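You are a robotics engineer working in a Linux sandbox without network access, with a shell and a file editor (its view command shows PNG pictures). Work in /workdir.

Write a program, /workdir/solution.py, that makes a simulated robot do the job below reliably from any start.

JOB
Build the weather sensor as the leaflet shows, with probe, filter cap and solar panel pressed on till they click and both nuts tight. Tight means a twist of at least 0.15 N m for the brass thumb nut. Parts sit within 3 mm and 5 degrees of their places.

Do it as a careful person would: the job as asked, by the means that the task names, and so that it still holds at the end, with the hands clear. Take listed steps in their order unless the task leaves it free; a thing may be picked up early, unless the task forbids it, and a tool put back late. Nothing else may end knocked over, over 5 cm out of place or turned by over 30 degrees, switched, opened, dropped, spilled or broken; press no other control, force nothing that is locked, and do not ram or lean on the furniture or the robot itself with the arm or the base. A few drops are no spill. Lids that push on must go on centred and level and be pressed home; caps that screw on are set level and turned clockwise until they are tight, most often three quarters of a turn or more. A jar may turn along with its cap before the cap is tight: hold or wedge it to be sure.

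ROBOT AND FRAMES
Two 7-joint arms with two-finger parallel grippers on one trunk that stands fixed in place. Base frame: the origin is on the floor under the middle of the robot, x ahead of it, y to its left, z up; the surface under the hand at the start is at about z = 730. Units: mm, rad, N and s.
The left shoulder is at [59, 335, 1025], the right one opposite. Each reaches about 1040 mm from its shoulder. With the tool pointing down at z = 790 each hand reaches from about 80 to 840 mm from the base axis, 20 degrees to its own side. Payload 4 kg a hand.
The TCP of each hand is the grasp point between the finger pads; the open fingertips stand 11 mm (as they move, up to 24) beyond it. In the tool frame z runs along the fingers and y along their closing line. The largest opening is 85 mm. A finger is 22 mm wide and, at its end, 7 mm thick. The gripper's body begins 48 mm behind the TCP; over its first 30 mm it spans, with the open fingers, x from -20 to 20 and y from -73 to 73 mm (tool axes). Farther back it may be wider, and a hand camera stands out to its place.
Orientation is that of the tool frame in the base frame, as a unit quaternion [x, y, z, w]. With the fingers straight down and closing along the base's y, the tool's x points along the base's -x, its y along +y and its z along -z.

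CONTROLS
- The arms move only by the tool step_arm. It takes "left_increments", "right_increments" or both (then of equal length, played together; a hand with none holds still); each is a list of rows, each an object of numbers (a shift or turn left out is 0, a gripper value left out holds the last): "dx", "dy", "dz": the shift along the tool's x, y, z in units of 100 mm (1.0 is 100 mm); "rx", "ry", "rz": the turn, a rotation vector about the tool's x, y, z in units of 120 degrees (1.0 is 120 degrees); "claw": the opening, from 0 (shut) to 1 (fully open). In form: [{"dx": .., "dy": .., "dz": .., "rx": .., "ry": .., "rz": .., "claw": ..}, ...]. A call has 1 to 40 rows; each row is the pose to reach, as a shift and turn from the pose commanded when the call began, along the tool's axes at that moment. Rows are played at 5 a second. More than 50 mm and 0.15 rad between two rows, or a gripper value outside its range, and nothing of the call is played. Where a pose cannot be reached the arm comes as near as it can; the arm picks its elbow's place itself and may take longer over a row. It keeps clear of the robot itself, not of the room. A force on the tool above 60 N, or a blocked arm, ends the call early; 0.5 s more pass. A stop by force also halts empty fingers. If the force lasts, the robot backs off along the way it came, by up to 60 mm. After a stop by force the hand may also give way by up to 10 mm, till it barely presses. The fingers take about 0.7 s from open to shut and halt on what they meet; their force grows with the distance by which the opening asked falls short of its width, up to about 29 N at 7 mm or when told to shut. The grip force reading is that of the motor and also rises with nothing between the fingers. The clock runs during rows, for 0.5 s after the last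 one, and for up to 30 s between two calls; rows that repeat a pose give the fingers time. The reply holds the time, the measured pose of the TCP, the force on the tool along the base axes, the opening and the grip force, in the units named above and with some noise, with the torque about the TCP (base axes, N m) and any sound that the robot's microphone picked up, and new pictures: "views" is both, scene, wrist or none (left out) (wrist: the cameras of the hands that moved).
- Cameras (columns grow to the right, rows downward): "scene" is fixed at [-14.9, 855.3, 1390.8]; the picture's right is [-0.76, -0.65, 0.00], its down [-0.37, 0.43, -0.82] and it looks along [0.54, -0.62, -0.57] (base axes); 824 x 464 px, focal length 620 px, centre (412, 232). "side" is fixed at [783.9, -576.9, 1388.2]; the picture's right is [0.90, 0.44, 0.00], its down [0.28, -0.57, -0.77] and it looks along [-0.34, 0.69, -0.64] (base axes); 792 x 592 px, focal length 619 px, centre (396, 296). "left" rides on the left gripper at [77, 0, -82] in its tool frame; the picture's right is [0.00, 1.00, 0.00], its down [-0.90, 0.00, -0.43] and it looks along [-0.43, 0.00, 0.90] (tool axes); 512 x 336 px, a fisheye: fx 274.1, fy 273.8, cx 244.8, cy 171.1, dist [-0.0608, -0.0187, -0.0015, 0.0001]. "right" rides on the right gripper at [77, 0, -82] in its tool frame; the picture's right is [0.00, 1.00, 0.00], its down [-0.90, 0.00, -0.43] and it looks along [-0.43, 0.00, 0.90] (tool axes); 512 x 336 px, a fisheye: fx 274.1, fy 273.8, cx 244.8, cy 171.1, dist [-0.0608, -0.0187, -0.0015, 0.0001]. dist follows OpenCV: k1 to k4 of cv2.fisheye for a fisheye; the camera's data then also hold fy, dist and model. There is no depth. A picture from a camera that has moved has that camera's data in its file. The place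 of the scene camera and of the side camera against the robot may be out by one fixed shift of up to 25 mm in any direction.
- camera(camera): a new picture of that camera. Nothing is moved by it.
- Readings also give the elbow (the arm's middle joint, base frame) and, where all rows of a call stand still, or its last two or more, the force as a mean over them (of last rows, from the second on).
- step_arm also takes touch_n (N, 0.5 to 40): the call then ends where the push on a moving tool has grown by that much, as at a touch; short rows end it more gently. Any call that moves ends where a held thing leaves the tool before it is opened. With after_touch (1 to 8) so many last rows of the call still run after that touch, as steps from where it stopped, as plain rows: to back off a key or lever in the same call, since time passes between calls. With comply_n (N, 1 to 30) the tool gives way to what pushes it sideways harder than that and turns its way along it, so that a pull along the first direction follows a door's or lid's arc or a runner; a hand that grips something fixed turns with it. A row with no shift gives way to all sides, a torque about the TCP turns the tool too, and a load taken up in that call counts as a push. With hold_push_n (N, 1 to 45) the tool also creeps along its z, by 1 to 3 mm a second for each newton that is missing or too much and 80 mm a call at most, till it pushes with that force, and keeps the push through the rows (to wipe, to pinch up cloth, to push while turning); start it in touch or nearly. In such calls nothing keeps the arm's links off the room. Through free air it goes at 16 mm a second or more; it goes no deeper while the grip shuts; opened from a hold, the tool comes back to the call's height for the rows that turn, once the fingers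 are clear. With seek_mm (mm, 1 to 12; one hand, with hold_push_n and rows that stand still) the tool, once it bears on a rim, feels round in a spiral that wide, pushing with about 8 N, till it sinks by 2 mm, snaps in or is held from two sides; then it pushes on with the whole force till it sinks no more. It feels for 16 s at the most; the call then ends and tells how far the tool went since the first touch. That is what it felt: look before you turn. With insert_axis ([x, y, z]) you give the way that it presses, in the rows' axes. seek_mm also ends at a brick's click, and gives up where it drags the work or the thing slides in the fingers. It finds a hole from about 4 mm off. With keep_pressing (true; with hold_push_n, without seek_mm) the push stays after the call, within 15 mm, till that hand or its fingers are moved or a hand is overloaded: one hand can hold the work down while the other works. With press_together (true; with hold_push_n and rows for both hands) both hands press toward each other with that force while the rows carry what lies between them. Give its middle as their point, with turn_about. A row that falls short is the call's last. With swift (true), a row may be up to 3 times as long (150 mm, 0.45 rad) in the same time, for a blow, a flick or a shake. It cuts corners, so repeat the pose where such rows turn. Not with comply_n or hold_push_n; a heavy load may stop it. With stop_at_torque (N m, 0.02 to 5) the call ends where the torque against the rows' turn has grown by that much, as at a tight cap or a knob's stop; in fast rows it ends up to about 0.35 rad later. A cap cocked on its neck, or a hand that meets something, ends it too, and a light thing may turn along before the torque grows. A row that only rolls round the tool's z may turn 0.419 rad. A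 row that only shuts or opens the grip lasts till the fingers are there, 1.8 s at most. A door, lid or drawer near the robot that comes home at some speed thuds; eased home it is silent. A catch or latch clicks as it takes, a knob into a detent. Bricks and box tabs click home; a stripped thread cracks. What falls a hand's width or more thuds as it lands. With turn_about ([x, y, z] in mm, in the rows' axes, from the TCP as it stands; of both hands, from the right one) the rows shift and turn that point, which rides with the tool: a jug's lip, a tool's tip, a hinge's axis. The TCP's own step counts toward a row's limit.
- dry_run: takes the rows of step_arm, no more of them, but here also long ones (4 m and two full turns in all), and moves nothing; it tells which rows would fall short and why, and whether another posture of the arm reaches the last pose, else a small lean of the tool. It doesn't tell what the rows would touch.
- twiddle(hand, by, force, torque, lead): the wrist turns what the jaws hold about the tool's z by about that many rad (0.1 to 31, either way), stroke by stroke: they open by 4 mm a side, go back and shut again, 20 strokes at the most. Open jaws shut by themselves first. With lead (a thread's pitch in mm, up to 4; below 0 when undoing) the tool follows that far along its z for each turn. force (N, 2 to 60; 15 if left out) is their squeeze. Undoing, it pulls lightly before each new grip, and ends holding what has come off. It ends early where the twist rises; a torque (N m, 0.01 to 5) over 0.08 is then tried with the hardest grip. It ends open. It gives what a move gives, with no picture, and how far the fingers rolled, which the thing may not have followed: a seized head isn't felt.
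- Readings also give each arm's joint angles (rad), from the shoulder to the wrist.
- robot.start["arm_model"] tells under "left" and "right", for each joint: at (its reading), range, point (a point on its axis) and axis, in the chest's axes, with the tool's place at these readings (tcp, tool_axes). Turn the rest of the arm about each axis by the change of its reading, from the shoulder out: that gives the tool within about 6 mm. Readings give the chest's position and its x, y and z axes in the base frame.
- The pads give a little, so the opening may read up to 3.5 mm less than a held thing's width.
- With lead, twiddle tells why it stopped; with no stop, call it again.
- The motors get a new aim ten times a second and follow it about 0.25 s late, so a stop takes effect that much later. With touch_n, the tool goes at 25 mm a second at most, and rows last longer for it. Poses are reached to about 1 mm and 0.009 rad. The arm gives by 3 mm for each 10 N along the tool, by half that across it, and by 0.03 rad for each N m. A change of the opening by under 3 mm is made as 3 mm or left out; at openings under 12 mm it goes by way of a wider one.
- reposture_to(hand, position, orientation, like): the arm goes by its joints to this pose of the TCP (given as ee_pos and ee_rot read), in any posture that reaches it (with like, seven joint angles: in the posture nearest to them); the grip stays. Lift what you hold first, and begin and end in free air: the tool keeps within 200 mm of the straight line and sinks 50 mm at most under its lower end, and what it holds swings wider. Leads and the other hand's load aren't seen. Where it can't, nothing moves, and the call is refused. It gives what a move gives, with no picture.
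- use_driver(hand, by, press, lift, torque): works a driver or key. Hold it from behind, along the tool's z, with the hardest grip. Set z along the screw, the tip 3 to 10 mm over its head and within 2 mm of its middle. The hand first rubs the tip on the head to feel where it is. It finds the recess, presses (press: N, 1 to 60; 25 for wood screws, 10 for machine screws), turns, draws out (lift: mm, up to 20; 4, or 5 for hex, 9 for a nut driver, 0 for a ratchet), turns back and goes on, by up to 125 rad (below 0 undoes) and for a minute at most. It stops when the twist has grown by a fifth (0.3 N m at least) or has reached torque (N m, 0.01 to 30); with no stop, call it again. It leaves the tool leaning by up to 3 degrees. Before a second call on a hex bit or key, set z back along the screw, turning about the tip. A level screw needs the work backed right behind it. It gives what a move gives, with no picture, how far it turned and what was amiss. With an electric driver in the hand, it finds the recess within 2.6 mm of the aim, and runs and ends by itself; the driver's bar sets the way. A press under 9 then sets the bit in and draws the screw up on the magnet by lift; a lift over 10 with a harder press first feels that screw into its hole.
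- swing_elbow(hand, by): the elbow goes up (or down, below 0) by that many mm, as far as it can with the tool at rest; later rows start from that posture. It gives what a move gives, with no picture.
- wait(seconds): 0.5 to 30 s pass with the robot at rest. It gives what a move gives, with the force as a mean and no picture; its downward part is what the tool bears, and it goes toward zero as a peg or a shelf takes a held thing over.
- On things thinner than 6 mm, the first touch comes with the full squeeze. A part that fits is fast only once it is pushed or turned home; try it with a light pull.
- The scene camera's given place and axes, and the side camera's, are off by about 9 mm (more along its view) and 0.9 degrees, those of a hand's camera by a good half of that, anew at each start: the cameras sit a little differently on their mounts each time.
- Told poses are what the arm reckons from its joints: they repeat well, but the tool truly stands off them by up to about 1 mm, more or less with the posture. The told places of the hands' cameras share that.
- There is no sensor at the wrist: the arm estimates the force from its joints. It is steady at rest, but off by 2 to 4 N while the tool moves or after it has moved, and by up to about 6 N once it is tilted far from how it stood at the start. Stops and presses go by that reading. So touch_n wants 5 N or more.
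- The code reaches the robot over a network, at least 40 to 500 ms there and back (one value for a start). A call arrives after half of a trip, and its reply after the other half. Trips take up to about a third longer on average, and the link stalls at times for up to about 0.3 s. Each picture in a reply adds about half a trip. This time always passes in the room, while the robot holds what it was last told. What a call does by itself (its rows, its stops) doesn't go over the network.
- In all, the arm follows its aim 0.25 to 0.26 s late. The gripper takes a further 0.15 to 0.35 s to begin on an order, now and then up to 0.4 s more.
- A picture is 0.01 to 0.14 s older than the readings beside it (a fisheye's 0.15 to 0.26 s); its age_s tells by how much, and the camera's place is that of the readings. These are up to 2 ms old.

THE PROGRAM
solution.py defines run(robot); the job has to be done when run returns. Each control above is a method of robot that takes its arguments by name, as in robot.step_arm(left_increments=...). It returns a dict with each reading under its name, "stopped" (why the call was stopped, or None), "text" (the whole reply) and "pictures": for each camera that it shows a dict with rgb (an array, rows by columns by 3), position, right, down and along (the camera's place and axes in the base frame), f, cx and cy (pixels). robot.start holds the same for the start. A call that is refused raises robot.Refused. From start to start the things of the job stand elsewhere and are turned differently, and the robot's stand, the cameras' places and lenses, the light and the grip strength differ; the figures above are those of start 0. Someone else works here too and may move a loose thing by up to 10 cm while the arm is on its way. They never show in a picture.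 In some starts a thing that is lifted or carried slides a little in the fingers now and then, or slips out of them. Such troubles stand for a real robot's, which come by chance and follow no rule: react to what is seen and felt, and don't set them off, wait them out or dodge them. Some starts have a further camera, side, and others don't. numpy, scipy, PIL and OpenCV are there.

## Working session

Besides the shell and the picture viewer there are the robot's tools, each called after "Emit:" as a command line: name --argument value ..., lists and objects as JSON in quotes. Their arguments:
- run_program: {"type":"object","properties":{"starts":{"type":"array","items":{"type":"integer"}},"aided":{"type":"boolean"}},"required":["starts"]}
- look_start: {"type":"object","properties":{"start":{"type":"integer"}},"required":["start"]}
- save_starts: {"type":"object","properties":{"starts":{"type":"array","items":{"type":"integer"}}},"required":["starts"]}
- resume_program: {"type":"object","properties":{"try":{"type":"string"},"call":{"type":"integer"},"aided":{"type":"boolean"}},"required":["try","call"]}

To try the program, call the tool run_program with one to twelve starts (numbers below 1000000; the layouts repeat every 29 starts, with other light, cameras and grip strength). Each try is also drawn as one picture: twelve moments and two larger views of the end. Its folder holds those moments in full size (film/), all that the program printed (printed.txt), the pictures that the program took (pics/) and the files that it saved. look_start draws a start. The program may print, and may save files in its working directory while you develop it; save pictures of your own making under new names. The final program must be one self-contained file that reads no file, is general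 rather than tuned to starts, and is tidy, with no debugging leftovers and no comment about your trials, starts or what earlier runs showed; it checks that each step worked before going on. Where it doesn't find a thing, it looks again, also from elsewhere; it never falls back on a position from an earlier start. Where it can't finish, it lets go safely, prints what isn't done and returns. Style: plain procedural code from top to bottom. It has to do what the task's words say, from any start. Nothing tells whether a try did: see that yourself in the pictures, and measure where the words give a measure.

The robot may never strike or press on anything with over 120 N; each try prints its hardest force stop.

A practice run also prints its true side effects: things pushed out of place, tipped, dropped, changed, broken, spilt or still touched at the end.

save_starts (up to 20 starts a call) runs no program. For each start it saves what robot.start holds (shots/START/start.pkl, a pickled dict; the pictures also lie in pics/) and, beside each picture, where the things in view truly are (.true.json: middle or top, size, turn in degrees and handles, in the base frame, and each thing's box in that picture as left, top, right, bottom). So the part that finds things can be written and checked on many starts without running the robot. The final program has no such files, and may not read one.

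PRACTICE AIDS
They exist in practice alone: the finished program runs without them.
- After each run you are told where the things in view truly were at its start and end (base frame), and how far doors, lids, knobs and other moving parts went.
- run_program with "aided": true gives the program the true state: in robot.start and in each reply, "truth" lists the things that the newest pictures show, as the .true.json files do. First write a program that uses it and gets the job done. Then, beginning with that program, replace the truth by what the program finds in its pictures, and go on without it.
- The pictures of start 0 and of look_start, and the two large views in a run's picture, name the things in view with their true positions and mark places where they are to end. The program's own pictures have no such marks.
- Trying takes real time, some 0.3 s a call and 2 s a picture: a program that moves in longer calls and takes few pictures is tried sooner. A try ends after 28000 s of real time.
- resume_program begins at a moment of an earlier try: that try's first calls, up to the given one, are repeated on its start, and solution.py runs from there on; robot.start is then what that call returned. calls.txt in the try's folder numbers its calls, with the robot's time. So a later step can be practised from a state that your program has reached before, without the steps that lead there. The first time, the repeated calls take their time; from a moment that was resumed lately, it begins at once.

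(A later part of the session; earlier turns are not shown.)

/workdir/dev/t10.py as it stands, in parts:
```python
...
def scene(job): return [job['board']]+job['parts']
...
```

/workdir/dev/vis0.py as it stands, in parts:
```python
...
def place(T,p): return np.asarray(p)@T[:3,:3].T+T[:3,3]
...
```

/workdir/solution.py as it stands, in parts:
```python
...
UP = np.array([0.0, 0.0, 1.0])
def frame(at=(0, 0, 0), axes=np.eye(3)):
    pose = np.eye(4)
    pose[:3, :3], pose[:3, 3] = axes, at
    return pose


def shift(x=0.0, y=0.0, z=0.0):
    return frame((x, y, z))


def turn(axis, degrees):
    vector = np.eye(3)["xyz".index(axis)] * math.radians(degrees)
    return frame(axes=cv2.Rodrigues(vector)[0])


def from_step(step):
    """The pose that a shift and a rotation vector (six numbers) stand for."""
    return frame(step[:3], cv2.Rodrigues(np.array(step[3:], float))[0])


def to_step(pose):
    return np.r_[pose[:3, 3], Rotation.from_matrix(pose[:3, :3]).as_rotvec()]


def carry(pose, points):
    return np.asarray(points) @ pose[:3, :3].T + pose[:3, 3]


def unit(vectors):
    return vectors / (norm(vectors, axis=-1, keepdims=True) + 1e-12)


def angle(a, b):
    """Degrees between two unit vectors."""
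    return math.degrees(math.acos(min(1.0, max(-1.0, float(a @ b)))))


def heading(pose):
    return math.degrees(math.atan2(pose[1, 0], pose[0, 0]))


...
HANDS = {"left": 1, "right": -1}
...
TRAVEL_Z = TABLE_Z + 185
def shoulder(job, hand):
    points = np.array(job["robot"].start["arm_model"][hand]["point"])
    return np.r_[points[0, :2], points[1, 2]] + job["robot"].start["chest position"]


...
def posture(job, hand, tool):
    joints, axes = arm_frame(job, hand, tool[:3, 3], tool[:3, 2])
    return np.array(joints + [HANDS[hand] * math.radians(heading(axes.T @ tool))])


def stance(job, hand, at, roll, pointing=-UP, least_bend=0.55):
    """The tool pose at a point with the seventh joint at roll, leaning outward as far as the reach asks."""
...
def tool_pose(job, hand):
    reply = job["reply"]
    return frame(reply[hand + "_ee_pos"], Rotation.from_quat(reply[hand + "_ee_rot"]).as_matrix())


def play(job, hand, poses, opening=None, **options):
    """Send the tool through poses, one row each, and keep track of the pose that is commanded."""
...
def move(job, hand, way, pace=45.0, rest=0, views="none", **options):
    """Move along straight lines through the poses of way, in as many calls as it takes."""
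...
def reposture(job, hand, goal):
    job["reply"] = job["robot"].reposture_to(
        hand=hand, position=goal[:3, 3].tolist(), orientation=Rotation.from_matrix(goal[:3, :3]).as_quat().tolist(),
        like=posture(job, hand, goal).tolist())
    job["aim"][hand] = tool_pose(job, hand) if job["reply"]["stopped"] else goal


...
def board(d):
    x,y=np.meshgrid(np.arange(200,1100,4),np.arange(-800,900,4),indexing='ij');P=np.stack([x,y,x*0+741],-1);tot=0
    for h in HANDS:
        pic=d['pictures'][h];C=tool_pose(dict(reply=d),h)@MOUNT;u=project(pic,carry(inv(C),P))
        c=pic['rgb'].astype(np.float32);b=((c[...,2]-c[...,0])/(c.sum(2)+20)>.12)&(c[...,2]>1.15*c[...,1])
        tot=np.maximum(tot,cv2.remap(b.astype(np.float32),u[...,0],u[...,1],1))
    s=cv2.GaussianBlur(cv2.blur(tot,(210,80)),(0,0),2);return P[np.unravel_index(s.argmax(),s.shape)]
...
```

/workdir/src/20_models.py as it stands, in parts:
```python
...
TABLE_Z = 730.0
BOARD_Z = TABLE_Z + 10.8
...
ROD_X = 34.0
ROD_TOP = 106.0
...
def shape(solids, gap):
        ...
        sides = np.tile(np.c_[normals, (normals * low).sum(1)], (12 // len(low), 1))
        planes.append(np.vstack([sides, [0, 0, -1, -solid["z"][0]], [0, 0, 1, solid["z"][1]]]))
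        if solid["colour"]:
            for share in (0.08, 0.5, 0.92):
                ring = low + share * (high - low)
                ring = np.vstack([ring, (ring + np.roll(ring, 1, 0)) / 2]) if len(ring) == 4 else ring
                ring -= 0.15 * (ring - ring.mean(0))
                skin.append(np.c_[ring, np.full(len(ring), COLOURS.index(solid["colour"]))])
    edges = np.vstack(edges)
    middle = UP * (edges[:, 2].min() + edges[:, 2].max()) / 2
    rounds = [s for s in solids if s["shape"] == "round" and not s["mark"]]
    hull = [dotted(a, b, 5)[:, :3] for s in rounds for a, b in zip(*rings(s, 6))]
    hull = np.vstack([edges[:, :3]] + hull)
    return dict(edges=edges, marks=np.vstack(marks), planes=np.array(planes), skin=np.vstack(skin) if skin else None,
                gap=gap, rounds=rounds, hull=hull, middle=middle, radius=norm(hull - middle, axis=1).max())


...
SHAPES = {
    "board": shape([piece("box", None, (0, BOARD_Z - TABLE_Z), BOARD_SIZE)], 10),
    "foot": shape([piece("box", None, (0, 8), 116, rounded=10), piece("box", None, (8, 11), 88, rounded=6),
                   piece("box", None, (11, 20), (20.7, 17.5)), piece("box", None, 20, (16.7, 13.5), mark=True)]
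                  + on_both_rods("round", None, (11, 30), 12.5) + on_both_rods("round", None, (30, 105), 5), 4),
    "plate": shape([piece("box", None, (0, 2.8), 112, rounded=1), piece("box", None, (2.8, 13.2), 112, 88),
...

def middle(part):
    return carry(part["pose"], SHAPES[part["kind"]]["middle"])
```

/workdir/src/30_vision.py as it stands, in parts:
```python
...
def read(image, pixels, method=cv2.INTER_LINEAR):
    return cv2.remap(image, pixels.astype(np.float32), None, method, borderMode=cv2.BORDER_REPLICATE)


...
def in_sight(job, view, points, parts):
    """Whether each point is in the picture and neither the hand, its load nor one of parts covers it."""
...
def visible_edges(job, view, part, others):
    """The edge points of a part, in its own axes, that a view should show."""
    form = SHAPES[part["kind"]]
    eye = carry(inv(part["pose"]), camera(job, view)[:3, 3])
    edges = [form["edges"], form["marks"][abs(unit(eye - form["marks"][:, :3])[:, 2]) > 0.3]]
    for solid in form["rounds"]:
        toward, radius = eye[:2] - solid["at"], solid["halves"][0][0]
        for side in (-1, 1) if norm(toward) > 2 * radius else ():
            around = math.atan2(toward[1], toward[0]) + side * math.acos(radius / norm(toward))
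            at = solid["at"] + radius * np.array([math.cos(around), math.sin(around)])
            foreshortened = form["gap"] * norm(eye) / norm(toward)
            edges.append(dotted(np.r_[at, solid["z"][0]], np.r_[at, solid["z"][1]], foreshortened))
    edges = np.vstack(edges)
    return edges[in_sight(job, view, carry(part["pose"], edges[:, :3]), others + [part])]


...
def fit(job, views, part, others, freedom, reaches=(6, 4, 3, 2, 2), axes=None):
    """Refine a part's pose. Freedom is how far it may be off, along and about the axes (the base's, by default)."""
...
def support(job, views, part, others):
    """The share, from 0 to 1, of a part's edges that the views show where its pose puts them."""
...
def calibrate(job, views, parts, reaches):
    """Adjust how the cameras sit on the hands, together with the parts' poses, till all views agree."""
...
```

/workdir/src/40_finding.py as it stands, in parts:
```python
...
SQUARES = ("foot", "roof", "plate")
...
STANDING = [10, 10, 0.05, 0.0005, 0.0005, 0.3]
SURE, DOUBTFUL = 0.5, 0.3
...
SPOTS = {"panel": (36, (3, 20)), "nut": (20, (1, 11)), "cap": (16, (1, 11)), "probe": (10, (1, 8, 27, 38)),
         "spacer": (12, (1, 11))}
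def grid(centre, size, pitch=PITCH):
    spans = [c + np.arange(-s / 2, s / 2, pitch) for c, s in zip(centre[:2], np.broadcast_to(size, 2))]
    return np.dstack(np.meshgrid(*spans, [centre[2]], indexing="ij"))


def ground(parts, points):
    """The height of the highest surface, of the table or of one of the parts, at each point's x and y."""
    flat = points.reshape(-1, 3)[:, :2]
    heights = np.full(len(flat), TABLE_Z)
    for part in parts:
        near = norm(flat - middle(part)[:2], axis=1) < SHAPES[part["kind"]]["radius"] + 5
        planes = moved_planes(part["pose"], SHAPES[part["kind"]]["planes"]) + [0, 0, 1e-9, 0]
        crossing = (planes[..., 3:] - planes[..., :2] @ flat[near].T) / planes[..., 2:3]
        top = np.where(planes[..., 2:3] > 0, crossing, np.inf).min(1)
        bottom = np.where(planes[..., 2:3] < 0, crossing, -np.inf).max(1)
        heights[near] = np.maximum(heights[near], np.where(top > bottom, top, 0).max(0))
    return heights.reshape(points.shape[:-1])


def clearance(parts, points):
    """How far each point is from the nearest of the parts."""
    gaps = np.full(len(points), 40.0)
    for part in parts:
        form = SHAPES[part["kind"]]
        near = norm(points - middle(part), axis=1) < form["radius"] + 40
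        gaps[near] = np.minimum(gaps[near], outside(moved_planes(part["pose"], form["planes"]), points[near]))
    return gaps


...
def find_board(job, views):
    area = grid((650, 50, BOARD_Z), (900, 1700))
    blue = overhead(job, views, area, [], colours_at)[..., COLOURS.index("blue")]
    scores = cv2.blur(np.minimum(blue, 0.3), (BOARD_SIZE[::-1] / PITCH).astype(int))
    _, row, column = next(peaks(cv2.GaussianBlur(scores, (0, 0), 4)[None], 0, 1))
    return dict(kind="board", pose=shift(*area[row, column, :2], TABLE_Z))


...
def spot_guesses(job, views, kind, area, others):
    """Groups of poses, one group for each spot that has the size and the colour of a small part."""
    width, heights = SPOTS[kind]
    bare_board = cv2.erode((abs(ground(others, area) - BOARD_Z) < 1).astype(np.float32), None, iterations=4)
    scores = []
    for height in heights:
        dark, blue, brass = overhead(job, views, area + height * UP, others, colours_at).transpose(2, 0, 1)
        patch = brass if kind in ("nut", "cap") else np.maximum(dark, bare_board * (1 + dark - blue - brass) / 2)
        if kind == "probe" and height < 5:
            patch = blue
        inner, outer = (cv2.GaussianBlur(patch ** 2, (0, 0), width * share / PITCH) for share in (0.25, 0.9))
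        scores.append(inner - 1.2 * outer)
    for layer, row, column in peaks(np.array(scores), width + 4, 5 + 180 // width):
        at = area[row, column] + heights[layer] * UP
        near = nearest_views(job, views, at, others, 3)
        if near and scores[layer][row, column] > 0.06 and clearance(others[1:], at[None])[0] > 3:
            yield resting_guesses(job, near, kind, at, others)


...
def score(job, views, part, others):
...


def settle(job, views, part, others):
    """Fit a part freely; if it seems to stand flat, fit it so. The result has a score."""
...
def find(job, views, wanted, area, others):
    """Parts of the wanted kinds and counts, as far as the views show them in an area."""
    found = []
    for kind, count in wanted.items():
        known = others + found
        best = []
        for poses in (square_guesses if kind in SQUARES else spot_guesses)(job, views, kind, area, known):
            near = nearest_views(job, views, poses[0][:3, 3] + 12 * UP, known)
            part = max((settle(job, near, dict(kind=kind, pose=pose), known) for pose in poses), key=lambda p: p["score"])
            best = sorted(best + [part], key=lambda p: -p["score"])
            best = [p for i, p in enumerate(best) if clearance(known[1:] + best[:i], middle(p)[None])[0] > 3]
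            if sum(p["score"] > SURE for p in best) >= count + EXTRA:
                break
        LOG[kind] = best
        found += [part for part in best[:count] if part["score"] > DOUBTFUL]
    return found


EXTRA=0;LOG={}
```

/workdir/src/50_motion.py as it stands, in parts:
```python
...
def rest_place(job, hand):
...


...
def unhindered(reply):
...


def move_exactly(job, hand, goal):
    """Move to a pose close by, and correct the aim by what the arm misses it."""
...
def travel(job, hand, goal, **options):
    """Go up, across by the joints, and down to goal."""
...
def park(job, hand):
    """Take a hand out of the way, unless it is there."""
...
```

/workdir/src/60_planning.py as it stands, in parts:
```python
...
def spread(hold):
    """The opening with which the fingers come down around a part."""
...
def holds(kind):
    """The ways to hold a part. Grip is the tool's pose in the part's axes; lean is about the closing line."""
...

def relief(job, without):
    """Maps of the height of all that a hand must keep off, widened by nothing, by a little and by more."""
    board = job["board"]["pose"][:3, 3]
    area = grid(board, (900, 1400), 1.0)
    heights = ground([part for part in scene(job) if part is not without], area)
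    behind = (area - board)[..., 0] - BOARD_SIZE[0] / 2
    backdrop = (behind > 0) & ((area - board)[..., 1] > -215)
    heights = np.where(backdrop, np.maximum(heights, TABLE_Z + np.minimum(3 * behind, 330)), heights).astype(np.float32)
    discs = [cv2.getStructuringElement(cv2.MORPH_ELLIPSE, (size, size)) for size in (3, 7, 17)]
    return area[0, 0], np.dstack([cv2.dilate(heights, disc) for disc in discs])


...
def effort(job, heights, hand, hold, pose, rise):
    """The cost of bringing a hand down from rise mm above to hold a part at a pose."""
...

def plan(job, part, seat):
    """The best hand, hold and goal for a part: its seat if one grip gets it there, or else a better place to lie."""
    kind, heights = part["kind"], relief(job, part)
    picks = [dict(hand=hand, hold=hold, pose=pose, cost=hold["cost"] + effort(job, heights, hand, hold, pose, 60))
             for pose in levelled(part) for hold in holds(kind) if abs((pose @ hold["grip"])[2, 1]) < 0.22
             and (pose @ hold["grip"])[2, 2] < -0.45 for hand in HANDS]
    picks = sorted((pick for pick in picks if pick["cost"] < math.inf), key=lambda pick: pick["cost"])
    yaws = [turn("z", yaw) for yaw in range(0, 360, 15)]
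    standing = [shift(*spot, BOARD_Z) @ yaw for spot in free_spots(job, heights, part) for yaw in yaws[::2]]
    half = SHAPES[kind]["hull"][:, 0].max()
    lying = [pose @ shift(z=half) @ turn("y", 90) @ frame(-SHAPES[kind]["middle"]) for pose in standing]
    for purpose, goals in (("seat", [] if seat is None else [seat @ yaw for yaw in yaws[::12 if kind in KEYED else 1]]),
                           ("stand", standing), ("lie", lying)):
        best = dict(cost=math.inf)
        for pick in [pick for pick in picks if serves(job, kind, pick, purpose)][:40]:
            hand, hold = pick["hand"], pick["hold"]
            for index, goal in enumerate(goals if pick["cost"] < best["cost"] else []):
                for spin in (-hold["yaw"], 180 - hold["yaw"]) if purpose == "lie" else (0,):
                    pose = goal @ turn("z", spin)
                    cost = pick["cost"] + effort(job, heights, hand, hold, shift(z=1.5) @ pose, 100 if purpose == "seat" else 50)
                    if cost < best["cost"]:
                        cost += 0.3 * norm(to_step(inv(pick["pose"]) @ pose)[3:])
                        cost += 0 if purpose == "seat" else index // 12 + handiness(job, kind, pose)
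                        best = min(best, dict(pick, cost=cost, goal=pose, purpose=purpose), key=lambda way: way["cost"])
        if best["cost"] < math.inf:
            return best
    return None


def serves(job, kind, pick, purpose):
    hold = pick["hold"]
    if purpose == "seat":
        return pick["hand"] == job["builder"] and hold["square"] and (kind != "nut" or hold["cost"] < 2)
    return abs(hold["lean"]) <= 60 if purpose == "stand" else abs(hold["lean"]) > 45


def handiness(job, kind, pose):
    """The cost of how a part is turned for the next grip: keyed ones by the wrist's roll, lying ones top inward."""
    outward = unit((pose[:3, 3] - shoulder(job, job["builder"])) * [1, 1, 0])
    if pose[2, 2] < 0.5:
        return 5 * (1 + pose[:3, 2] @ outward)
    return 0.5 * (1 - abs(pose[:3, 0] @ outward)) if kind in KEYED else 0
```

```bash
cd /workdir && python - <<'E'
s=open('src/30_vision.py').read()
s=s.replace('''    edges = np.vstack(edges)
    return edges[in_sight(job, view, carry(part["pose"], edges[:, :3]), others + [part])]
''','''    edges, group = np.vstack(edges), members(part)
    edges = [edges[in_sight(job, view, carry(part["pose"], edges[:, :3]), others + group)]]
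    for rider, member in zip(part.get("riders", []), group[1:]):
        more = visible_edges(job, view, member, others + [other for other in group if other is not member])
        edges.append(np.c_[carry(rider["pose"], more[:, :3]), more[:, 3:] @ rider["pose"][:3, :3].T])
    return np.vstack(edges)
''').replace("The edge points of a part, in its own axes,","The edge points of a part and of what is built on it, in its own axes,")
open('src/30_vision.py','w').write(s)
s=open('src/20_models.py').read()
s=s.replace('''def middle(part):''','''def members(part):
    """A part and those that are built on it (its riders), each with its pose in the base frame."""
    riders = [dict(kind=part["kind"], pose=np.eye(4))] + part.get("riders", [])
    return [dict(kind=rider["kind"], pose=part["pose"] @ rider["pose"]) for rider in riders]


def middle(part):''')
open('src/20_models.py','w').write(s)
s=open('src/40_finding.py').read()
s=s.replace(' + EXTRA','').replace('        LOG[kind] = best\n','').replace('EXTRA=0;LOG={}\n','')
open('src/40_finding.py','w').write(s)
s=open('src/60_planning.py').read()
s=s.replace('ground([part for part in scene(job) if part is not without], area)','ground(scene(job, without), area)')
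s=s.replace('''def relief(''','''def scene(job, without=None):
    """The board and all the parts whose places are known."""
    parts = [job["board"], job["foot"]] + job["loose"]
    return [member for part in parts if part is not without for member in members(part)]


def relief(''')
s=s.replace('''    picks = [dict(hand=hand, hold=hold, pose=pose, cost=hold["cost"] + effort(job, heights, hand, hold, pose, 60))
             for pose in levelled(part) for hold in holds(kind) if abs((pose @ hold["grip"])[2, 1]) < 0.22
             and (pose @ hold["grip"])[2, 2] < -0.45 for hand in HANDS]
    picks = sorted((pick for pick in picks if pick["cost"] < math.inf), key=lambda pick: pick["cost"])
''','')
s=s.replace('''        for pick in [pick for pick in picks if serves(job, kind, pick, purpose)][:40]:''','''        for pick in ways_to_pick(job, heights, part, purpose):''')
a=s.index('def serves');b=s.index('def handiness');h=s[b:];s=s[:a]
s=s.replace('def plan(',h+'''def ways_to_pick(job, heights, part, purpose):
    """The easiest ways to take hold of a part that also allow what is to be done with it."""
    picks = []
    for hold, pose in itertools.product(holds(part["kind"]), levelled(part)):
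        fits = {"seat": hold["square"], "stand": abs(hold["lean"]) <= 60, "lie": abs(hold["lean"]) > 45}[purpose]
        tool = pose @ hold["grip"]
        if fits and abs(tool[2, 1]) < 0.22 and tool[2, 2] < -0.45 and len(picks) < 200:
            for hand in [job["builder"]] if purpose == "seat" else HANDS:
                cost = hold["cost"] + 8 * abs(tool[2, 1]) + effort(job, heights, hand, hold, pose, HOVER)
                picks += [dict(hand=hand, hold=hold, pose=pose, cost=cost)] if cost < math.inf else []
    return sorted(picks, key=lambda pick: pick["cost"])[:60]


def plan(''')
s=s.replace('''KEYED = ''','''HOVER = 55.0
KEYED = ''')
open('src/60_planning.py','w').write(s)
E
cat > src/70_looking.py <<'E'
# ---------------------------------------------------------------- looking around

# Points to look at, from the middle of the board, each with the roll of the wrist.
SURVEY = {"right": [(-150, -330, 2.3), (-150, -130, 2.2), (-40, -220, 1.4), (100, -270, 0.9), (130, -120, 0.1),
                    (110, -340, -0.2)],
          "left": [(-150, 420, 2.3), (-150, 240, 2.3), (-150, 60, 2.2), (20, 220, 1.2), (20, 440, 0.0), (130, 280, 0.0),
                   (130, 60, 0.2)]}


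def view_of(job, hand):
    reply = job["reply"]
    return make_view(hand, reply["pictures"][hand], tool_pose(job, hand), reply[hand + "_opening"])


def look_at(job, hand, point, roll):
    """A view of a point from well above it, with the hand kept in front of what stands behind the board."""
    at = np.r_[min(point[0], job["board"]["pose"][0, 3] + 40), point[1], TRAVEL_Z + 15]
    pointing = unit(np.r_[point[:2], BOARD_Z - 100] - at)
    park(job, OTHER[hand])
    travel(job, hand, stance(job, hand, at, roll, pointing), opening=85, views="wrist")
    return view_of(job, hand)


def survey(job, offset):
    centre = job["board"]["pose"][:3, 3]
    return [look_at(job, hand, centre + [x + offset, y + offset, 0], roll - offset / 100)
            for hand, points in SURVEY.items() for x, y, roll in points]


def whole_area(job):
    return grid(job["board"]["pose"][:3, 3] + [-20, 20, BOARD_Z - TABLE_Z], (480, 1040))


def missing(job, kinds):
    """How many parts of each of these kinds are still needed and have no known place."""
    known = [part["kind"] for part in job["loose"] + job["foot"]["riders"]]
    counts = {kind: [step[0] for step in STEPS].count(kind) - known.count(kind) for kind in kinds}
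    return {kind: count for kind, count in counts.items() if count > 0}


def take_stock(job):
    """Find the board, the foot and the parts, and learn from them how the cameras sit on the hands."""
    job["board"] = find_board(job, [view_of(job, hand) for hand in HANDS])
    for hand in HANDS:
        unhindered(reposture(job, hand, stance(job, hand, rest_place(job, hand), 2.3)))
    views, squares = [], []
    for offset in (0, 40, -20):
        views += survey(job, offset)
        job["board"] = find_board(job, views)
        calibrate(job, views, [job["board"]], (14, 14, 10, 8, 6, 4, 3, 2))
        squares = find(job, views, dict(foot=1, roof=1, plate=3), whole_area(job), [])
        if len(squares) > 2 and squares[0]["kind"] == "foot":
            break
    else:
        raise RuntimeError("the foot was not found")
    calibrate(job, views, squares, (8, 6, 6, 4, 4, 3, 3, 2, 2, 2))
    job["foot"] = dict(squares[0], riders=[])
    hand = job["builder"] = min(HANDS, key=lambda hand: norm(shoulder(job, hand) - middle(job["foot"])))
    park(job, OTHER[hand])
    for roll in (-1.4, 0.1, 1.7):
        travel(job, hand, stance(job, hand, np.r_[middle(job["foot"])[:2], BOARD_Z + 140], roll), rest=1, views="wrist")
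        views.append(view_of(job, hand))
    calibrate(job, views + views[-3:], [job["foot"]] + squares[1:], (5, 4, 3, 3, 2, 2, 2))
    job["board"] = fit(job, views, job["board"], squares, STANDING)
    job["loose"] += find(job, views, missing(job, ("roof", "plate", *SPOTS)), whole_area(job), scene(job))


def search(job, kind, around, views=()):
    """Look for a part near where it was last, from several sides, and then all over the table."""
    hand = min(HANDS, key=lambda hand: norm(shoulder(job, hand) - around))
    views, others = list(views), scene(job, job["foot"] if kind == "foot" else None)
    for rolls, least in (((0.2, 1.7), SURE), ((-1.3,), DOUBTFUL)):
        views += [look_at(job, hand, around, roll) for roll in rolls]
        found = find(job, views, {kind: 1}, grid(np.r_[around[:2], BOARD_Z], 420 if kind in SQUARES else 300), others)
        if found and found[0]["score"] > least:
            return found[0]
    return None


def search_everywhere(job):
    job["surveys"] += 1
    if job["surveys"] > 4:
        raise LookupError("a part was not found")
    views = survey(job, (-20, 40, 15)[job["surveys"] % 3])
    job["loose"] = []
    job["loose"] = find(job, views, missing(job, ("roof", "plate", *SPOTS)), whole_area(job), scene(job))


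E
cat > src/80_building.py <<'E'
# ---------------------------------------------------------------- building

DECK = 13.2
# Each step of the leaflet: the part, and its seat in the foot's axes.
STEPS = [("probe", shift(z=11)), ("cap", shift(z=43))]
for level in (32, 52, 72):
    STEPS += [("plate", shift(z=level - DECK)), ("spacer", shift(-ROD_X, 0, level)), ("spacer", shift(ROD_X, 0, level))]
STEPS += [("roof", shift(z=92 - DECK)), ("nut", shift(-ROD_X, 0, 92)), ("nut", shift(ROD_X, 0, 92)), ("panel", shift(z=92))]
# How far above its seat a pressed part begins to enter.
PRESSED = {"probe": 9, "cap": 12, "panel": 12}


def forget(job, part):
    job["loose"] = [other for other in job["loose"] if other is not part]


def same_place(kind, a, b, mm, degrees):
    off = inv(a) @ b
    turned = abs(heading(off)) if kind in KEYED and a[2, 2] > 0.9 else 0
    moved = norm(carry(off, SHAPES[kind]["middle"]) - SHAPES[kind]["middle"])
    return moved < mm and angle(off[:3, 2], UP) < degrees and turned < degrees


def inspect(job, part, way):
    """Hover over a part and fit it anew. Tell whether it lies as the way of taking it assumes."""
    hand, kind, others = way["hand"], part["kind"], scene(job, part)
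    park(job, OTHER[hand])
    hover = shift(z=HOVER) @ way["pose"] @ way["hold"]["grip"]
    standing = part["pose"][2, 2] > 0.9999
    views = []
    if not standing:
        views.append(look_at(job, hand, middle(part), posture(job, hand, hover)[6] - math.copysign(1.4, posture(job, hand, hover)[6])))
    travel(job, hand, hover, opening=spread(way["hold"]), rest=2, views="wrist")
    views.append(view_of(job, hand))
    if standing:
        turns = [turn("z", yaw) for yaw in range(-90, 90, 15)] if kind == "probe" else [np.eye(4)]
        tries = [fit(job, views, dict(part, pose=part["pose"] @ yaw), others, STANDING) for yaw in turns]
        seen = max((dict(tried, score=1.1 * score(job, views, tried, others)) for tried in tries), key=lambda p: p["score"])
    else:
        seen = settle(job, views, part, others)
    note('inspect',kind,views,[seen],others,'score %.2f'%seen["score"],'moved',(to_step(inv(part["pose"])@seen["pose"])*[1,1,1,57.3,57.3,57.3]).round(1))
    if seen["score"] < 0.35:
        forget(job, part)
        found = search(job, kind, middle(part), views)
        job["loose"] += [found] if found else []
        return False
    as_assumed = same_place(kind, part["pose"], seen["pose"], 2.5, 8)
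    way["pose"] = seen["pose"] @ inv(part["pose"]) @ way["pose"]
    part.update(seen)
    return as_assumed


def grasp(job, part, way):
    hand, hold = way["hand"], way["hold"]
    unhindered(move(job, hand, way["pose"] @ hold["grip"], pace=5, touch_n=9))
    tool = tool_pose(job, hand)
    opening = play(job, hand, [job["aim"][hand]] * 2, opening=0)[hand + "_opening"]
    note('grasp',opening,(to_step(inv(way["pose"] @ hold["grip"])@tool)*[1,1,1,57.3,57.3,57.3]).round(2))
    if not hold["width"] - 4.5 < opening < hold["width"] + 2:
        raise RuntimeError(f"the fingers shut to {opening:.0f} mm on the {part['kind']}")
    forget(job, part)
    off = to_step(inv(tool) @ way["pose"] @ hold["grip"]) * [1, 0, 1, 0, 1, 0]
    job["held"] = dict(kind=part["kind"], hand=hand, hold=hold, in_tool=from_step(off) @ inv(hold["grip"]))


def release(job):
    hand = job["held"]["hand"]
    play(job, hand, [job["aim"][hand]] * 2, opening=spread(job["held"]["hold"]))
    job["held"] = None


def set_down(job, goal):
    held = job["held"]
    hand, tool = held["hand"], goal @ inv(held["in_tool"])
    travel(job, hand, shift(z=20) @ tool, rest=1)
    move(job, hand, shift(z=-1.5) @ tool, pace=3, touch_n=6)
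    release(job)
    move(job, hand, shift(z=50) @ job["aim"][hand], pace=20)
    job["loose"].append(dict(kind=held["kind"], pose=goal))


def load_in(job, view):
    return dict(kind=job["held"]["kind"], pose=view["tool"] @ job["held"]["in_tool"])


def check_foot(job, view):
    foot, others = job["foot"], scene(job, job["foot"])
    seen = fit(job, [view], foot, others, [3, 3, 0.05, 0.0005, 0.0005, 0.05], (4, 3, 2, 2))
    note('foot',[view],[seen],others,'%.2f'%support(job,[view],seen,others),(to_step(inv(foot["pose"])@seen["pose"])*[1,1,1,57.3,57.3,57.3]).round(2))
    foot["pose"] = seen["pose"]


def check_grip(job, view):
    held, load = job["held"], load_in(job, view)
    spin = 0.1 if held["kind"] == "probe" else 0.01
    seen = fit(job, [view], load, [], [2, 0.5, 0.2, 0.005, 0.02, spin], (4, 3, 2, 2), view["tool"][:3, :3])
    note('grip',[view],[seen],[],'%.2f'%support(job,[view],seen,[]),(to_step(inv(view["tool"])@seen["pose"]@inv(held["in_tool"]))*[1,1,1,57.3,57.3,57.3]).round(2))
    held["in_tool"] = inv(view["tool"]) @ seen["pose"]


def fit_on(job, seat):
    """Bring the held part over its seat, put it on, and let go."""
    held = job["held"]
    hand, kind = held["hand"], held["kind"]
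    entry = PRESSED.get(kind, ROD_TOP - seat[2, 3] - (DECK - 2 if kind in SQUARES else 0))
    clear = max(ROD_TOP - seat[2, 3], entry) + 10

    def tool_over_seat(height):
        return shift(z=height) @ job["foot"]["pose"] @ seat @ inv(held["in_tool"])

    aside = shift(x=-70 if kind in SQUARES else -25)
    travel(job, hand, tool_over_seat(clear) @ aside, rest=2, views="wrist")
    view = view_of(job, hand)
    check_grip(job, view)
    check_foot(job, dict(view, load=load_in(job, view)))
    unhindered(move(job, hand, tool_over_seat(clear)))
    unhindered(move(job, hand, tool_over_seat(entry + 4), pace=5, touch_n=9, rest=2, views="wrist"))
    view = view_of(job, hand)
    check_grip(job, view)
    if kind not in SQUARES:
        check_foot(job, dict(view, load=load_in(job, view)))
    move_exactly(job, hand, tool_over_seat(entry + 2))
    start = job["aim"][hand]

    def height():
        return tool_pose(job, hand)[2, 3] - tool_over_seat(0)[2, 3]

    move(job, hand, shift(z=-8) @ start, pace=1.5, touch_n=6)
    note('entered',round(height(),1),'of',entry)
    if not job["reply"]["stopped"]:
        move(job, hand, shift(z=-entry - 5) @ start, pace=4, touch_n=6)
        note('down',round(height(),1))
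    if kind in PRESSED:
        play(job, hand, [job["aim"][hand]] * 15, hold_push_n=28, seek_mm=2)
        note('pressed',round(height(),1))
    elif height() > 3 and kind != "nut":
        play(job, hand, [job["aim"][hand]] * 15, hold_push_n=6, seek_mm=3)
        note('sought',round(height(),1))
    if kind == "nut":
        for _ in range(5):
            job["reply"] = job["robot"].twiddle(hand=hand, by=20, force=15, torque=0.22, lead=0.8)
            job["aim"][hand] = tool_pose(job, hand)
            note('twiddled',round(height(),1))
            if job["reply"]["stopped"]:
                break
    release(job)
    unhindered(move(job, hand, shift(z=max(50, clear)) @ job["aim"][hand], pace=20, rest=2, views="wrist"))
    view = view_of(job, hand)
    placed = dict(kind=kind, pose=job["foot"]["pose"] @ seat)
    check_foot(job, dict(view, load=placed))
    placed = fit(job, [view], dict(kind=kind, pose=job["foot"]["pose"] @ seat), scene(job), [0.4, 0.4, 3, 0.01, 0.01, 0.02])
    note('placed',[view],[placed],scene(job),'%.2f'%support(job,[view],placed,scene(job)),(to_step(inv(job["foot"]["pose"]@seat)@placed["pose"])*[1,1,1,57.3,57.3,57.3]).round(2))
    job["foot"]["riders"].append(dict(kind=kind, pose=inv(job["foot"]["pose"]) @ placed["pose"]))


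def install(job, kind, seat):
    """Get a part of a kind to its seat."""
    for _ in range(10):
        parts = [part for part in job["loose"] if part["kind"] == kind]
        if not parts:
            search_everywhere(job)
            continue
        part = min(parts, key=lambda part: norm(middle(part) - middle(job["foot"])) - 300 * part["pose"][2, 2])
        way = plan(job, part, job["foot"]["pose"] @ seat)
        if way is None:
            raise RuntimeError("no way")
        note('PLAN',kind,middle(part).round(),way["hand"],way["purpose"],'lean',way["hold"]["lean"],'cost %.1f'%way["cost"])
        if not inspect(job, part, way):
            continue
        grasp(job, part, way)
        unhindered(move(job, way["hand"], shift(z=HOVER) @ job["aim"][way["hand"]], pace=20))
        if way["purpose"] == "seat":
            fit_on(job, inv(job["foot"]["pose"]) @ way["goal"])
            return
        set_down(job, way["goal"])
    raise RuntimeError("too many tries")


def run(robot):
    job = dict(robot=robot, start=robot.start, reply=robot.start, aim={}, mount={}, loose=[], held=None, surveys=0)
    for hand in HANDS:
        lens = robot.start["pictures"][hand]
        left, _, right = np.linalg.svd(np.c_[lens["right"], lens["down"], lens["along"]])
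        job["aim"][hand] = tool_pose(job, hand)
        job["mount"][hand] = inv(job["aim"][hand]) @ frame(lens["position"], left @ right)
    take_stock(job)
    for kind, seat in STEPS:
        install(job, kind, seat)
    for hand in HANDS:
        park(job, hand)
E
cat > dev/hooks.py <<'E'


# ======== development hooks
import pickle,time,traceback,base64,zlib
DEV=dict(job=None,calls=0,n=0,t0=time.time(),views=[],log=[])
def say(*a):
    DEV['log'].append(' '.join(str(x) for x in a))
    with open('log.txt','a') as f:f.write(DEV['log'][-1]+'\n')
def note(*a):
    lists=[x for x in a if isinstance(x,list)];rest=[x for x in a if not isinstance(x,list)]
    if lists:
        job=DEV['job'];DEV['n']+=1
        pickle.dump(dict(views=[dict(id=v['id'],load=v['load']) for v in lists[0]],parts=lists[1],others=lists[2],mount=job['mount'],text=rest),open('n%03d.pkl'%DEV['n'],'wb'));rest.append('n%d'%DEV['n'])
    say(' ',*rest)
_mv=make_view
def make_view(hand,picture,tool,opening):
    v=_mv(hand,picture,tool,opening);v['id']=len(DEV['views']);DEV['views'].append(1)
    pickle.dump((hand,picture,tool,opening),open('v%03d.pkl'%v['id'],'wb'));return v
class Spy:
    def __init__(s,r):s.r=r;s.start=r.start;s.Refused=r.Refused
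    def __getattr__(s,n):
        def f(**k):
            try:r=getattr(s.r,n)(**k)
            except s.r.Refused as e:
                DEV['calls']+=1;say('   !',DEV['calls'],n,'REFUSED',e);raise
            DEV['calls']+=1
            x=[l for l in r['text'].split('\n') if l.strip() and not l.startswith(('left_','right_','chest','time')) and 'joints allow' not in l]
            h=k.get('hand') or ('left' if 'left_increments' in k else 'right')
            if x or r.get('stopped'):say('   !',DEV['calls'],n,'t%s'%r.get('time'),'STOP' if r.get('stopped') else '',' | '.join(x)[:600],'F',r.get(h+'_force'),'T',r.get(h+'_wrist_torque'),'op',r.get(h+'_opening'))
            return r
        return f
_ts,_in,_run=take_stock,install,run
def state(job):return {k:v for k,v in job.items() if k not in('robot','reply','start')}|dict(start={k:job['start'][k] for k in('arm_model','chest position')})
def take_stock(job):
    DEV['job']=job;_ts(job);say('stock',[(p['kind'],round(angle(p['pose'][:3,2],UP)),round(float(p['score']),2)) for p in job['loose']])
def install(job,kind,seat):
    k=len(job['foot']['riders'])
    if k>=STOP_AT:raise SystemExit
    pickle.dump((DEV['calls'],state(job)),open('job%02d.pkl'%k,'wb'))
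    say('STEP',k,kind,'call',DEV['calls'],'t',job['reply']['time'],'real %.0f'%(time.time()-DEV['t0']));return _in(job,kind,seat)
def run(robot):
    robot=Spy(robot)
    try:
        if RESUME:
            DEV['calls'],job=pickle.loads(zlib.decompress(base64.b64decode(RESUME)));job.update(robot=robot,reply=robot.start);DEV['job']=job
            for kind,seat in STEPS[len(job['foot']['riders']):]:install(job,kind,seat)
            for hand in HANDS:park(job,hand)
        else:_run(robot)
    except SystemExit:pass
    except Exception:say(traceback.format_exc())
    say('END riders',len(DEV['job']['foot']['riders']),'t',DEV['job']['reply']['time'],'real %.0f'%(time.time()-DEV['t0']));print(DEV['log'][-1])
E
cat > dev/build.py <<'E'
import sys,glob,base64,zlib
a=dict(x.split('=') for x in sys.argv[1:] if '=' in x)
s=''.join(open(f).read() for f in sorted(glob.glob('/workdir/src/*.py')))
s+=open('/workdir/dev/hooks.py').read()
s+='STOP_AT=%s\nRESUME=%r\n'%(a.get('stop',99),base64.b64encode(zlib.compress(open(a['resume'],'rb').read())).decode() if 'resume' in a else None)
if 'extra' in a:s+=open(a['extra']).read()
open('/workdir/solution.py','w').write(s);compile(s,'solution.py','exec')
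E
python - <<'E'
s=open('/workdir/src/40_finding.py').read()
s=s.replace('''    for part in parts:
        form = SHAPES[part["kind"]]
        near = norm(points - middle(part), axis=1) < form["radius"] + 40
''','''    for part in parts:
        form = SHAPES[part["kind"]]
        near = (norm(points - middle(part), axis=1) < form["radius"] + 40) & (part["kind"] != "board")
''').replace("How far each point is from the nearest of the parts.","How far each point is from the nearest of the parts; the board doesn't count.").replace('known[1:]','known').replace('others[1:]','others')
open('/workdir/src/40_finding.py','w').write(s)
E
python dev/build.py stop=5
```

```text
(no output)
```

Emit:
run_program --starts '[2,4]' --aided true

```text
start 2: the program ran to its end; ended at 384 s after 142 calls; force stops 0; side effects: none; picture: runs/007_start2/film.png
truly, at the start (base frame, mm): shield foot middle [563.0, 85.0, 794.0], turned -90.0 degrees; louvre plate middle [663.0, 256.0, 752.0], turned -25.0 degrees; louvre spacer middle [408.0, 81.0, 739.0], turned -147.0 degrees; louvre spacer middle [655.0, 160.0, 750.0], turned 33.0 degrees; louvre plate middle [488.0, 368.0, 752.0], turned 5.0 degrees; louvre spacer middle [480.0, 148.0, 750.0], turned 132.0 degrees; louvre spacer middle [576.0, -108.0, 750.0], turned -57.0 degrees; louvre plate middle [686.0, 453.0, 752.0], turned -2.0 degrees; louvre spacer middle [465.0, -135.0, 750.0], turned -2.0 degrees; louvre spacer middle [492.0, -234.0, 750.0], turned -107.0 degrees; shield roof middle [704.0, -15.0, 754.0], turned -93.0 degrees; humidity probe middle [446.0, 284.0, 752.0], turned -159.0 degrees; filter cap middle [572.0, -183.0, 751.0], turned -61.0 degrees; brass thumb nut middle [432.0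, -117.0, 737.0], turned 84.0 degrees; brass thumb nut middle [614.0, -210.0, 748.0], turned -90.0 degrees; solar panel middle [743.0, -221.0, 752.0], turned -146.0 degrees
truly, at the end (base frame, mm): shield foot middle [564.0, 85.0, 794.0], turned -90.0 degrees; louvre plate middle [565.0, 85.0, 771.0], turned -90.0 degrees; louvre spacer middle [408.0, 81.0, 739.0], turned -147.0 degrees; louvre spacer middle [564.0, 119.0, 782.0], turned 30.0 degrees; louvre plate middle [488.0, 368.0, 752.0], turned 5.0 degrees; louvre spacer middle [564.0, 51.0, 782.0], turned 135.0 degrees; louvre spacer middle [576.0, -108.0, 750.0], turned -57.0 degrees; louvre plate middle [686.0, 453.0, 752.0], turned -2.0 degrees; louvre spacer middle [465.0, -135.0, 750.0], turned -2.0 degrees; louvre spacer middle [492.0, -234.0, 750.0], turned -107.0 degrees; shield roof middle [704.0, -15.0, 754.0], turned -93.0 degrees; humidity probe middle [564.0, 85.0, 774.0], turned -90.0 degrees; filter cap middle [564.0, 85.0, 795.0], turned -60.0 degrees; brass thumb nut middle [432.0, -117.0, 737.0], turned 84.0 degrees; brass thumb nut middle [614.0, -210.0, 748.0], turned -90.0 degrees; solar panel middle [743.0, -221.0, 752.0], turned -146.0 degrees
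END riders 5 t 383.2 real 649

start 4: the program ran to its end; ended at 314 s after 130 calls; force stops 0; side effects: none; picture: runs/007_start4/film.png
truly, at the start (base frame, mm): shield foot middle [563.0, 185.0, 794.0], turned -90.0 degrees; louvre plate middle [563.0, 360.0, 752.0], turned -87.0 degrees; louvre spacer middle [471.0, 123.0, 750.0], turned -154.0 degrees; louvre spacer middle [646.0, 188.0, 750.0], turned 82.0 degrees; louvre plate middle [465.0, 512.0, 752.0], turned 96.0 degrees; louvre spacer middle [561.0, 85.0, 750.0], turned 67.0 degrees; louvre spacer middle [565.0, 36.0, 750.0], turned -72.0 degrees; louvre plate middle [678.0, 553.0, 752.0], turned 160.0 degrees; louvre spacer middle [524.0, 36.0, 750.0], turned 116.0 degrees; louvre spacer middle [526.0, -75.0, 750.0], turned 110.0 degrees; shield roof middle [700.0, 27.0, 754.0], turned 2.0 degrees; humidity probe middle [436.0, 294.0, 752.0], turned 125.0 degrees; filter cap middle [432.0, 76.0, 740.0], turned -21.0 degrees; brass thumb nut middle [487.0, -103.0, 748.0], turned 26.0 degrees; brass thumb nut middle [446.0, -105.0, 737.0], turned -167.0 degrees; solar panel middle [741.0, -146.0, 752.0], turned 116.0 degrees
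truly, at the end (base frame, mm): shield foot middle [564.0, 185.0, 794.0], turned -90.0 degrees; louvre plate middle [564.0, 186.0, 771.0], turned -90.0 degrees; louvre spacer middle [471.0, 123.0, 750.0], turned -154.0 degrees; louvre spacer middle [564.0, 151.0, 782.0], turned 53.0 degrees; louvre plate middle [465.0, 512.0, 752.0], turned 96.0 degrees; louvre spacer middle [564.0, 219.0, 782.0], turned 70.0 degrees; louvre spacer middle [565.0, 36.0, 750.0], turned -72.0 degrees; louvre plate middle [678.0, 553.0, 752.0], turned 160.0 degrees; louvre spacer middle [524.0, 36.0, 750.0], turned 116.0 degrees; louvre spacer middle [526.0, -75.0, 750.0], turned 110.0 degrees; shield roof middle [700.0, 27.0, 754.0], turned 2.0 degrees; humidity probe middle [564.0, 185.0, 774.0], turned 88.0 degrees; filter cap middle [564.0, 185.0, 795.0], turned -18.0 degrees; brass thumb nut middle [487.0, -103.0, 748.0], turned 26.0 degrees; brass thumb nut middle [446.0, -105.0, 737.0], turned -167.0 degrees; solar panel middle [741.0, -146.0, 752.0], turned 116.0 degrees
END riders 5 t 313.9 real 565
```

```bash
cd /workdir && ls runs/007_start2 | head -8; cat runs/007_start2/log.txt | cut -c1-520
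```

```text
calls.txt
film
film.png
job00.pkl
job01.pkl
job02.pkl
job03.pkl
job04.pkl
stock [('roof', 0, 0.75), ('plate', 0, 0.86), ('plate', 0, 0.83), ('plate', 0, 0.82), ('panel', 0, 0.48), ('nut', 0, 0.74), ('nut', 0, 0.73), ('cap', 0, 0.81), ('probe', 0, 0.52), ('spacer', 0, 0.84), ('spacer', 0, 0.77), ('spacer', 0, 0.74), ('spacer', 0, 0.61), ('spacer', 0, 0.58), ('spacer', 0, 0.57)]
STEP 0 probe call 38 t 98.2 real 211
  PLAN probe [446. 285. 752.] left seat lean 0 cost 1.6
  inspect probe score 0.52 moved [-0.6 -0.1 -0.   0.  -0.   0.8] n1
  grasp 16.1 [-0.11 -0.01 -0.04  0.23  0.01 -0.02]
  grip 0.29 [-0.42  0.16  0.05 -0.18  0.78  1.93] n2
  foot 0.68 [-0.17  0.02  0.05  0.   -0.    0.08] n3
  grip 0.32 [-0.19  0.    0.07 -0.    0.18 -0.31] n4
  foot 0.55 [ 0.01 -0.54  0.08 -0.01  0.01  0.01] n5
   ! 53 step_arm t165.4 STOP stopped in row 6 (left hand): the force on the tool changed by as much as was asked; the commanded pose now lies on the row's line, as far along as the tool got F [0.7, 1.2, -0.7] T [-0.16, 0.21, 0.15] op 15.6
  entered 8.6 of 9
   ! 54 step_arm t182.9  the left tool went since the first touch: [0.3, 0.1, -1.6] F [2.3, 5.4, 5.3] T [0.06, 0.14, 0.11] op 15.6
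  pressed 7.2
  foot 0.70 [-0.14  0.34  0.03  0.   -0.   -0.07] n6
  placed 0.24 [-0.17 -0.06  0.15 -0.21  0.24  0.04] n7
STEP 1 cap call 56 t 187.4 real 337
  PLAN cap [ 572. -182.  751.] right stand lean 0 cost 0.0
  inspect cap score 0.75 moved [-0.3 -1.   0.   0.  -0.   0.6] n8
  grasp 15.6 [-0.11 -0.18 -0.34 -0.11 -0.02  0.09]
  PLAN cap [511. -84. 751.] left seat lean 0 cost 1.1
  inspect cap score 0.80 moved [ 0.7  1.2  0.   0.  -0.  -1.2] n9
  grasp 15.6 [-0.08 -0.01  0.45 -0.14  0.22  0.19]
  grip 0.69 [-1.01  0.35 -0.11  0.01  2.    0.  ] n10
  foot 0.55 [-0.03 -0.01  0.04  0.01 -0.    0.02] n11
  grip 0.63 [-0.16 -0.1  -0.09 -0.02  0.45  0.  ] n12
  foot 0.62 [ 0.52  0.02  0.02  0.01 -0.   -0.09] n13
  entered 6.0 of 12
   ! 88 step_arm t260.7 STOP stopped in row 3 (left hand): the force on the tool changed by as much as was asked; the commanded pose now lies on the row's line, as far along as the tool got F [0.6, 0.1, 1.1] T [0.06, 0.06, 0.1] op 15.6
  down 2.5
   ! 89 step_arm t267.9 STOP the left tool went since the first touch: [0.2, -0.7, -13.3] | heard: snap, snap | stopped in row 15 (left hand): it sank and bears again, or is held from two sides; the commanded pose is now the measured one F [1.1, -1.1, 1.2] T [0.22, 0.15, 0.32] op 15.1
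  pressed -11.5
  foot 0.66 [-0.34 -0.29  0.02  0.    0.01 -0.04] n14
  placed 0.73 [-0.17 -0.04  0.49 -0.52 -0.58  0.  ] n15
STEP 2 plate call 91 t 271.6 real 469
  PLAN plate [663. 257. 752.] left seat lean 0 cost 1.0
  inspect plate score 0.84 moved [ 0.5  0.4  0.2 -0.  -0.   0. ] n16
  grasp 60.7 [-0.4  -0.25 -0.01 -0.07 -0.18 -0.17]
  grip 0.67 [ 0.29  0.23 -0.77 -0.07 -0.04  0.14] n17
  foot 0.64 [-0.12 -0.32  0.02  0.02 -0.    0.13] n18
  grip 0.68 [ 0.01  0.02 -0.05  0.02  0.    0.01] n19
  entered 70.2 of 76.00000000000004
   ! 107 step_arm t306.2 STOP stopped in row 19 (left hand): the force on the tool changed by as much as was asked; the commanded pose now lies on the row's line, as far along as the tool got F [-0.9, -0.4, 0.8] T [0.18, 0.0, 0.3] op 60.7
  down 0.7
  foot 0.56 [ 0.46  0.27 -0.   -0.   -0.    0.2 ] n20
  placed 0.78 [-0.36 -0.37  1.07 -0.07 -0.13  0.11] n21
STEP 3 spacer call 109 t 310.1 real 528
  PLAN spacer [480. 149. 750.] left seat lean 0 cost 1.6
  inspect spacer score 0.79 moved [-0.4  0.1  0.   0.  -0.  -1.3] n22
  grasp 12.5 [-0.17 -0.22  0.79 -0.09 -0.21 -0.03]
  grip 0.78 [-1.    0.28 -0.11 -0.01  0.5   0.  ] n23
  foot 0.71 [-0.23 -0.38  0.02 -0.02  0.01  0.07] n24
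  grip 0.75 [ 0.01 -0.02 -0.09 -0.04  0.01  0.  ] n25
  foot 0.67 [-0.03 -0.04  0.03 -0.01 -0.   -0.03] n26
   ! 122 step_arm t336.0 STOP stopped in row 6 (left hand): the force on the tool changed by as much as was asked; the commanded pose now lies on the row's line, as far along as the tool got F [-0.1, 0.9, 0.6] T [-0.05, 0.11, 0.2] op 12.5
  entered 72.6 of 74.0
   ! 123 step_arm t344.4 STOP the left tool went since the first touch: [-1.2, 0.1, -71.6] | stopped in row 15 (left hand): it sank and bears again, or is held from two sides; the commanded pose is now the measured one F [0.0, -0.2, 1.1] T [0.05, 0.09, 0.3] op 12.5
  sought 1.1
  foot 0.67 [-0.01 -0.1  -0.02 -0.03  0.01 -0.05] n27
  placed 0.69 [-0.25 -0.14  0.97  0.29  0.23  0.  ] n28
STEP 4 spacer call 125 t 348.3 real 592
  PLAN spacer [655. 160. 750.] left seat lean 0 cost 1.6
  inspect spacer score 0.73 moved [ 0.   0.1  0.   0.  -0.   0.2] n29
  grasp 12.7 [-0.01  0.08  0.29 -0.11  0.04  0.15]
  grip 0.73 [-0.64  0.26 -0.11  0.01  0.1   0.  ] n30
  foot 0.69 [-0.02  0.13 -0.02 -0.02 -0.    0.02] n31
  grip 0.69 [ 0.04 -0.01 -0.08 -0.02  0.08  0.  ] n32
  foot 0.68 [-0.12 -0.24  0.01 -0.03 -0.   -0.08] n33
  entered 68.2 of 73.99999999999989
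   ! 140 step_arm t379.4 STOP stopped in row 18 (left hand): the force on the tool changed by as much as was asked; the commanded pose now lies on the row's line, as far along as the tool got F [-0.8, -0.5, 0.9] T [0.22, -0.01, 0.24] op 12.7
  down 0.9
  foot 0.68 [-0.09  0.09 -0.02 -0.03  0.    0.04] n34
  placed 0.60 [ 0.27  0.04  0.37 -0.03  0.22  0.  ] n35
END riders 5 t 383.2 real 649
```

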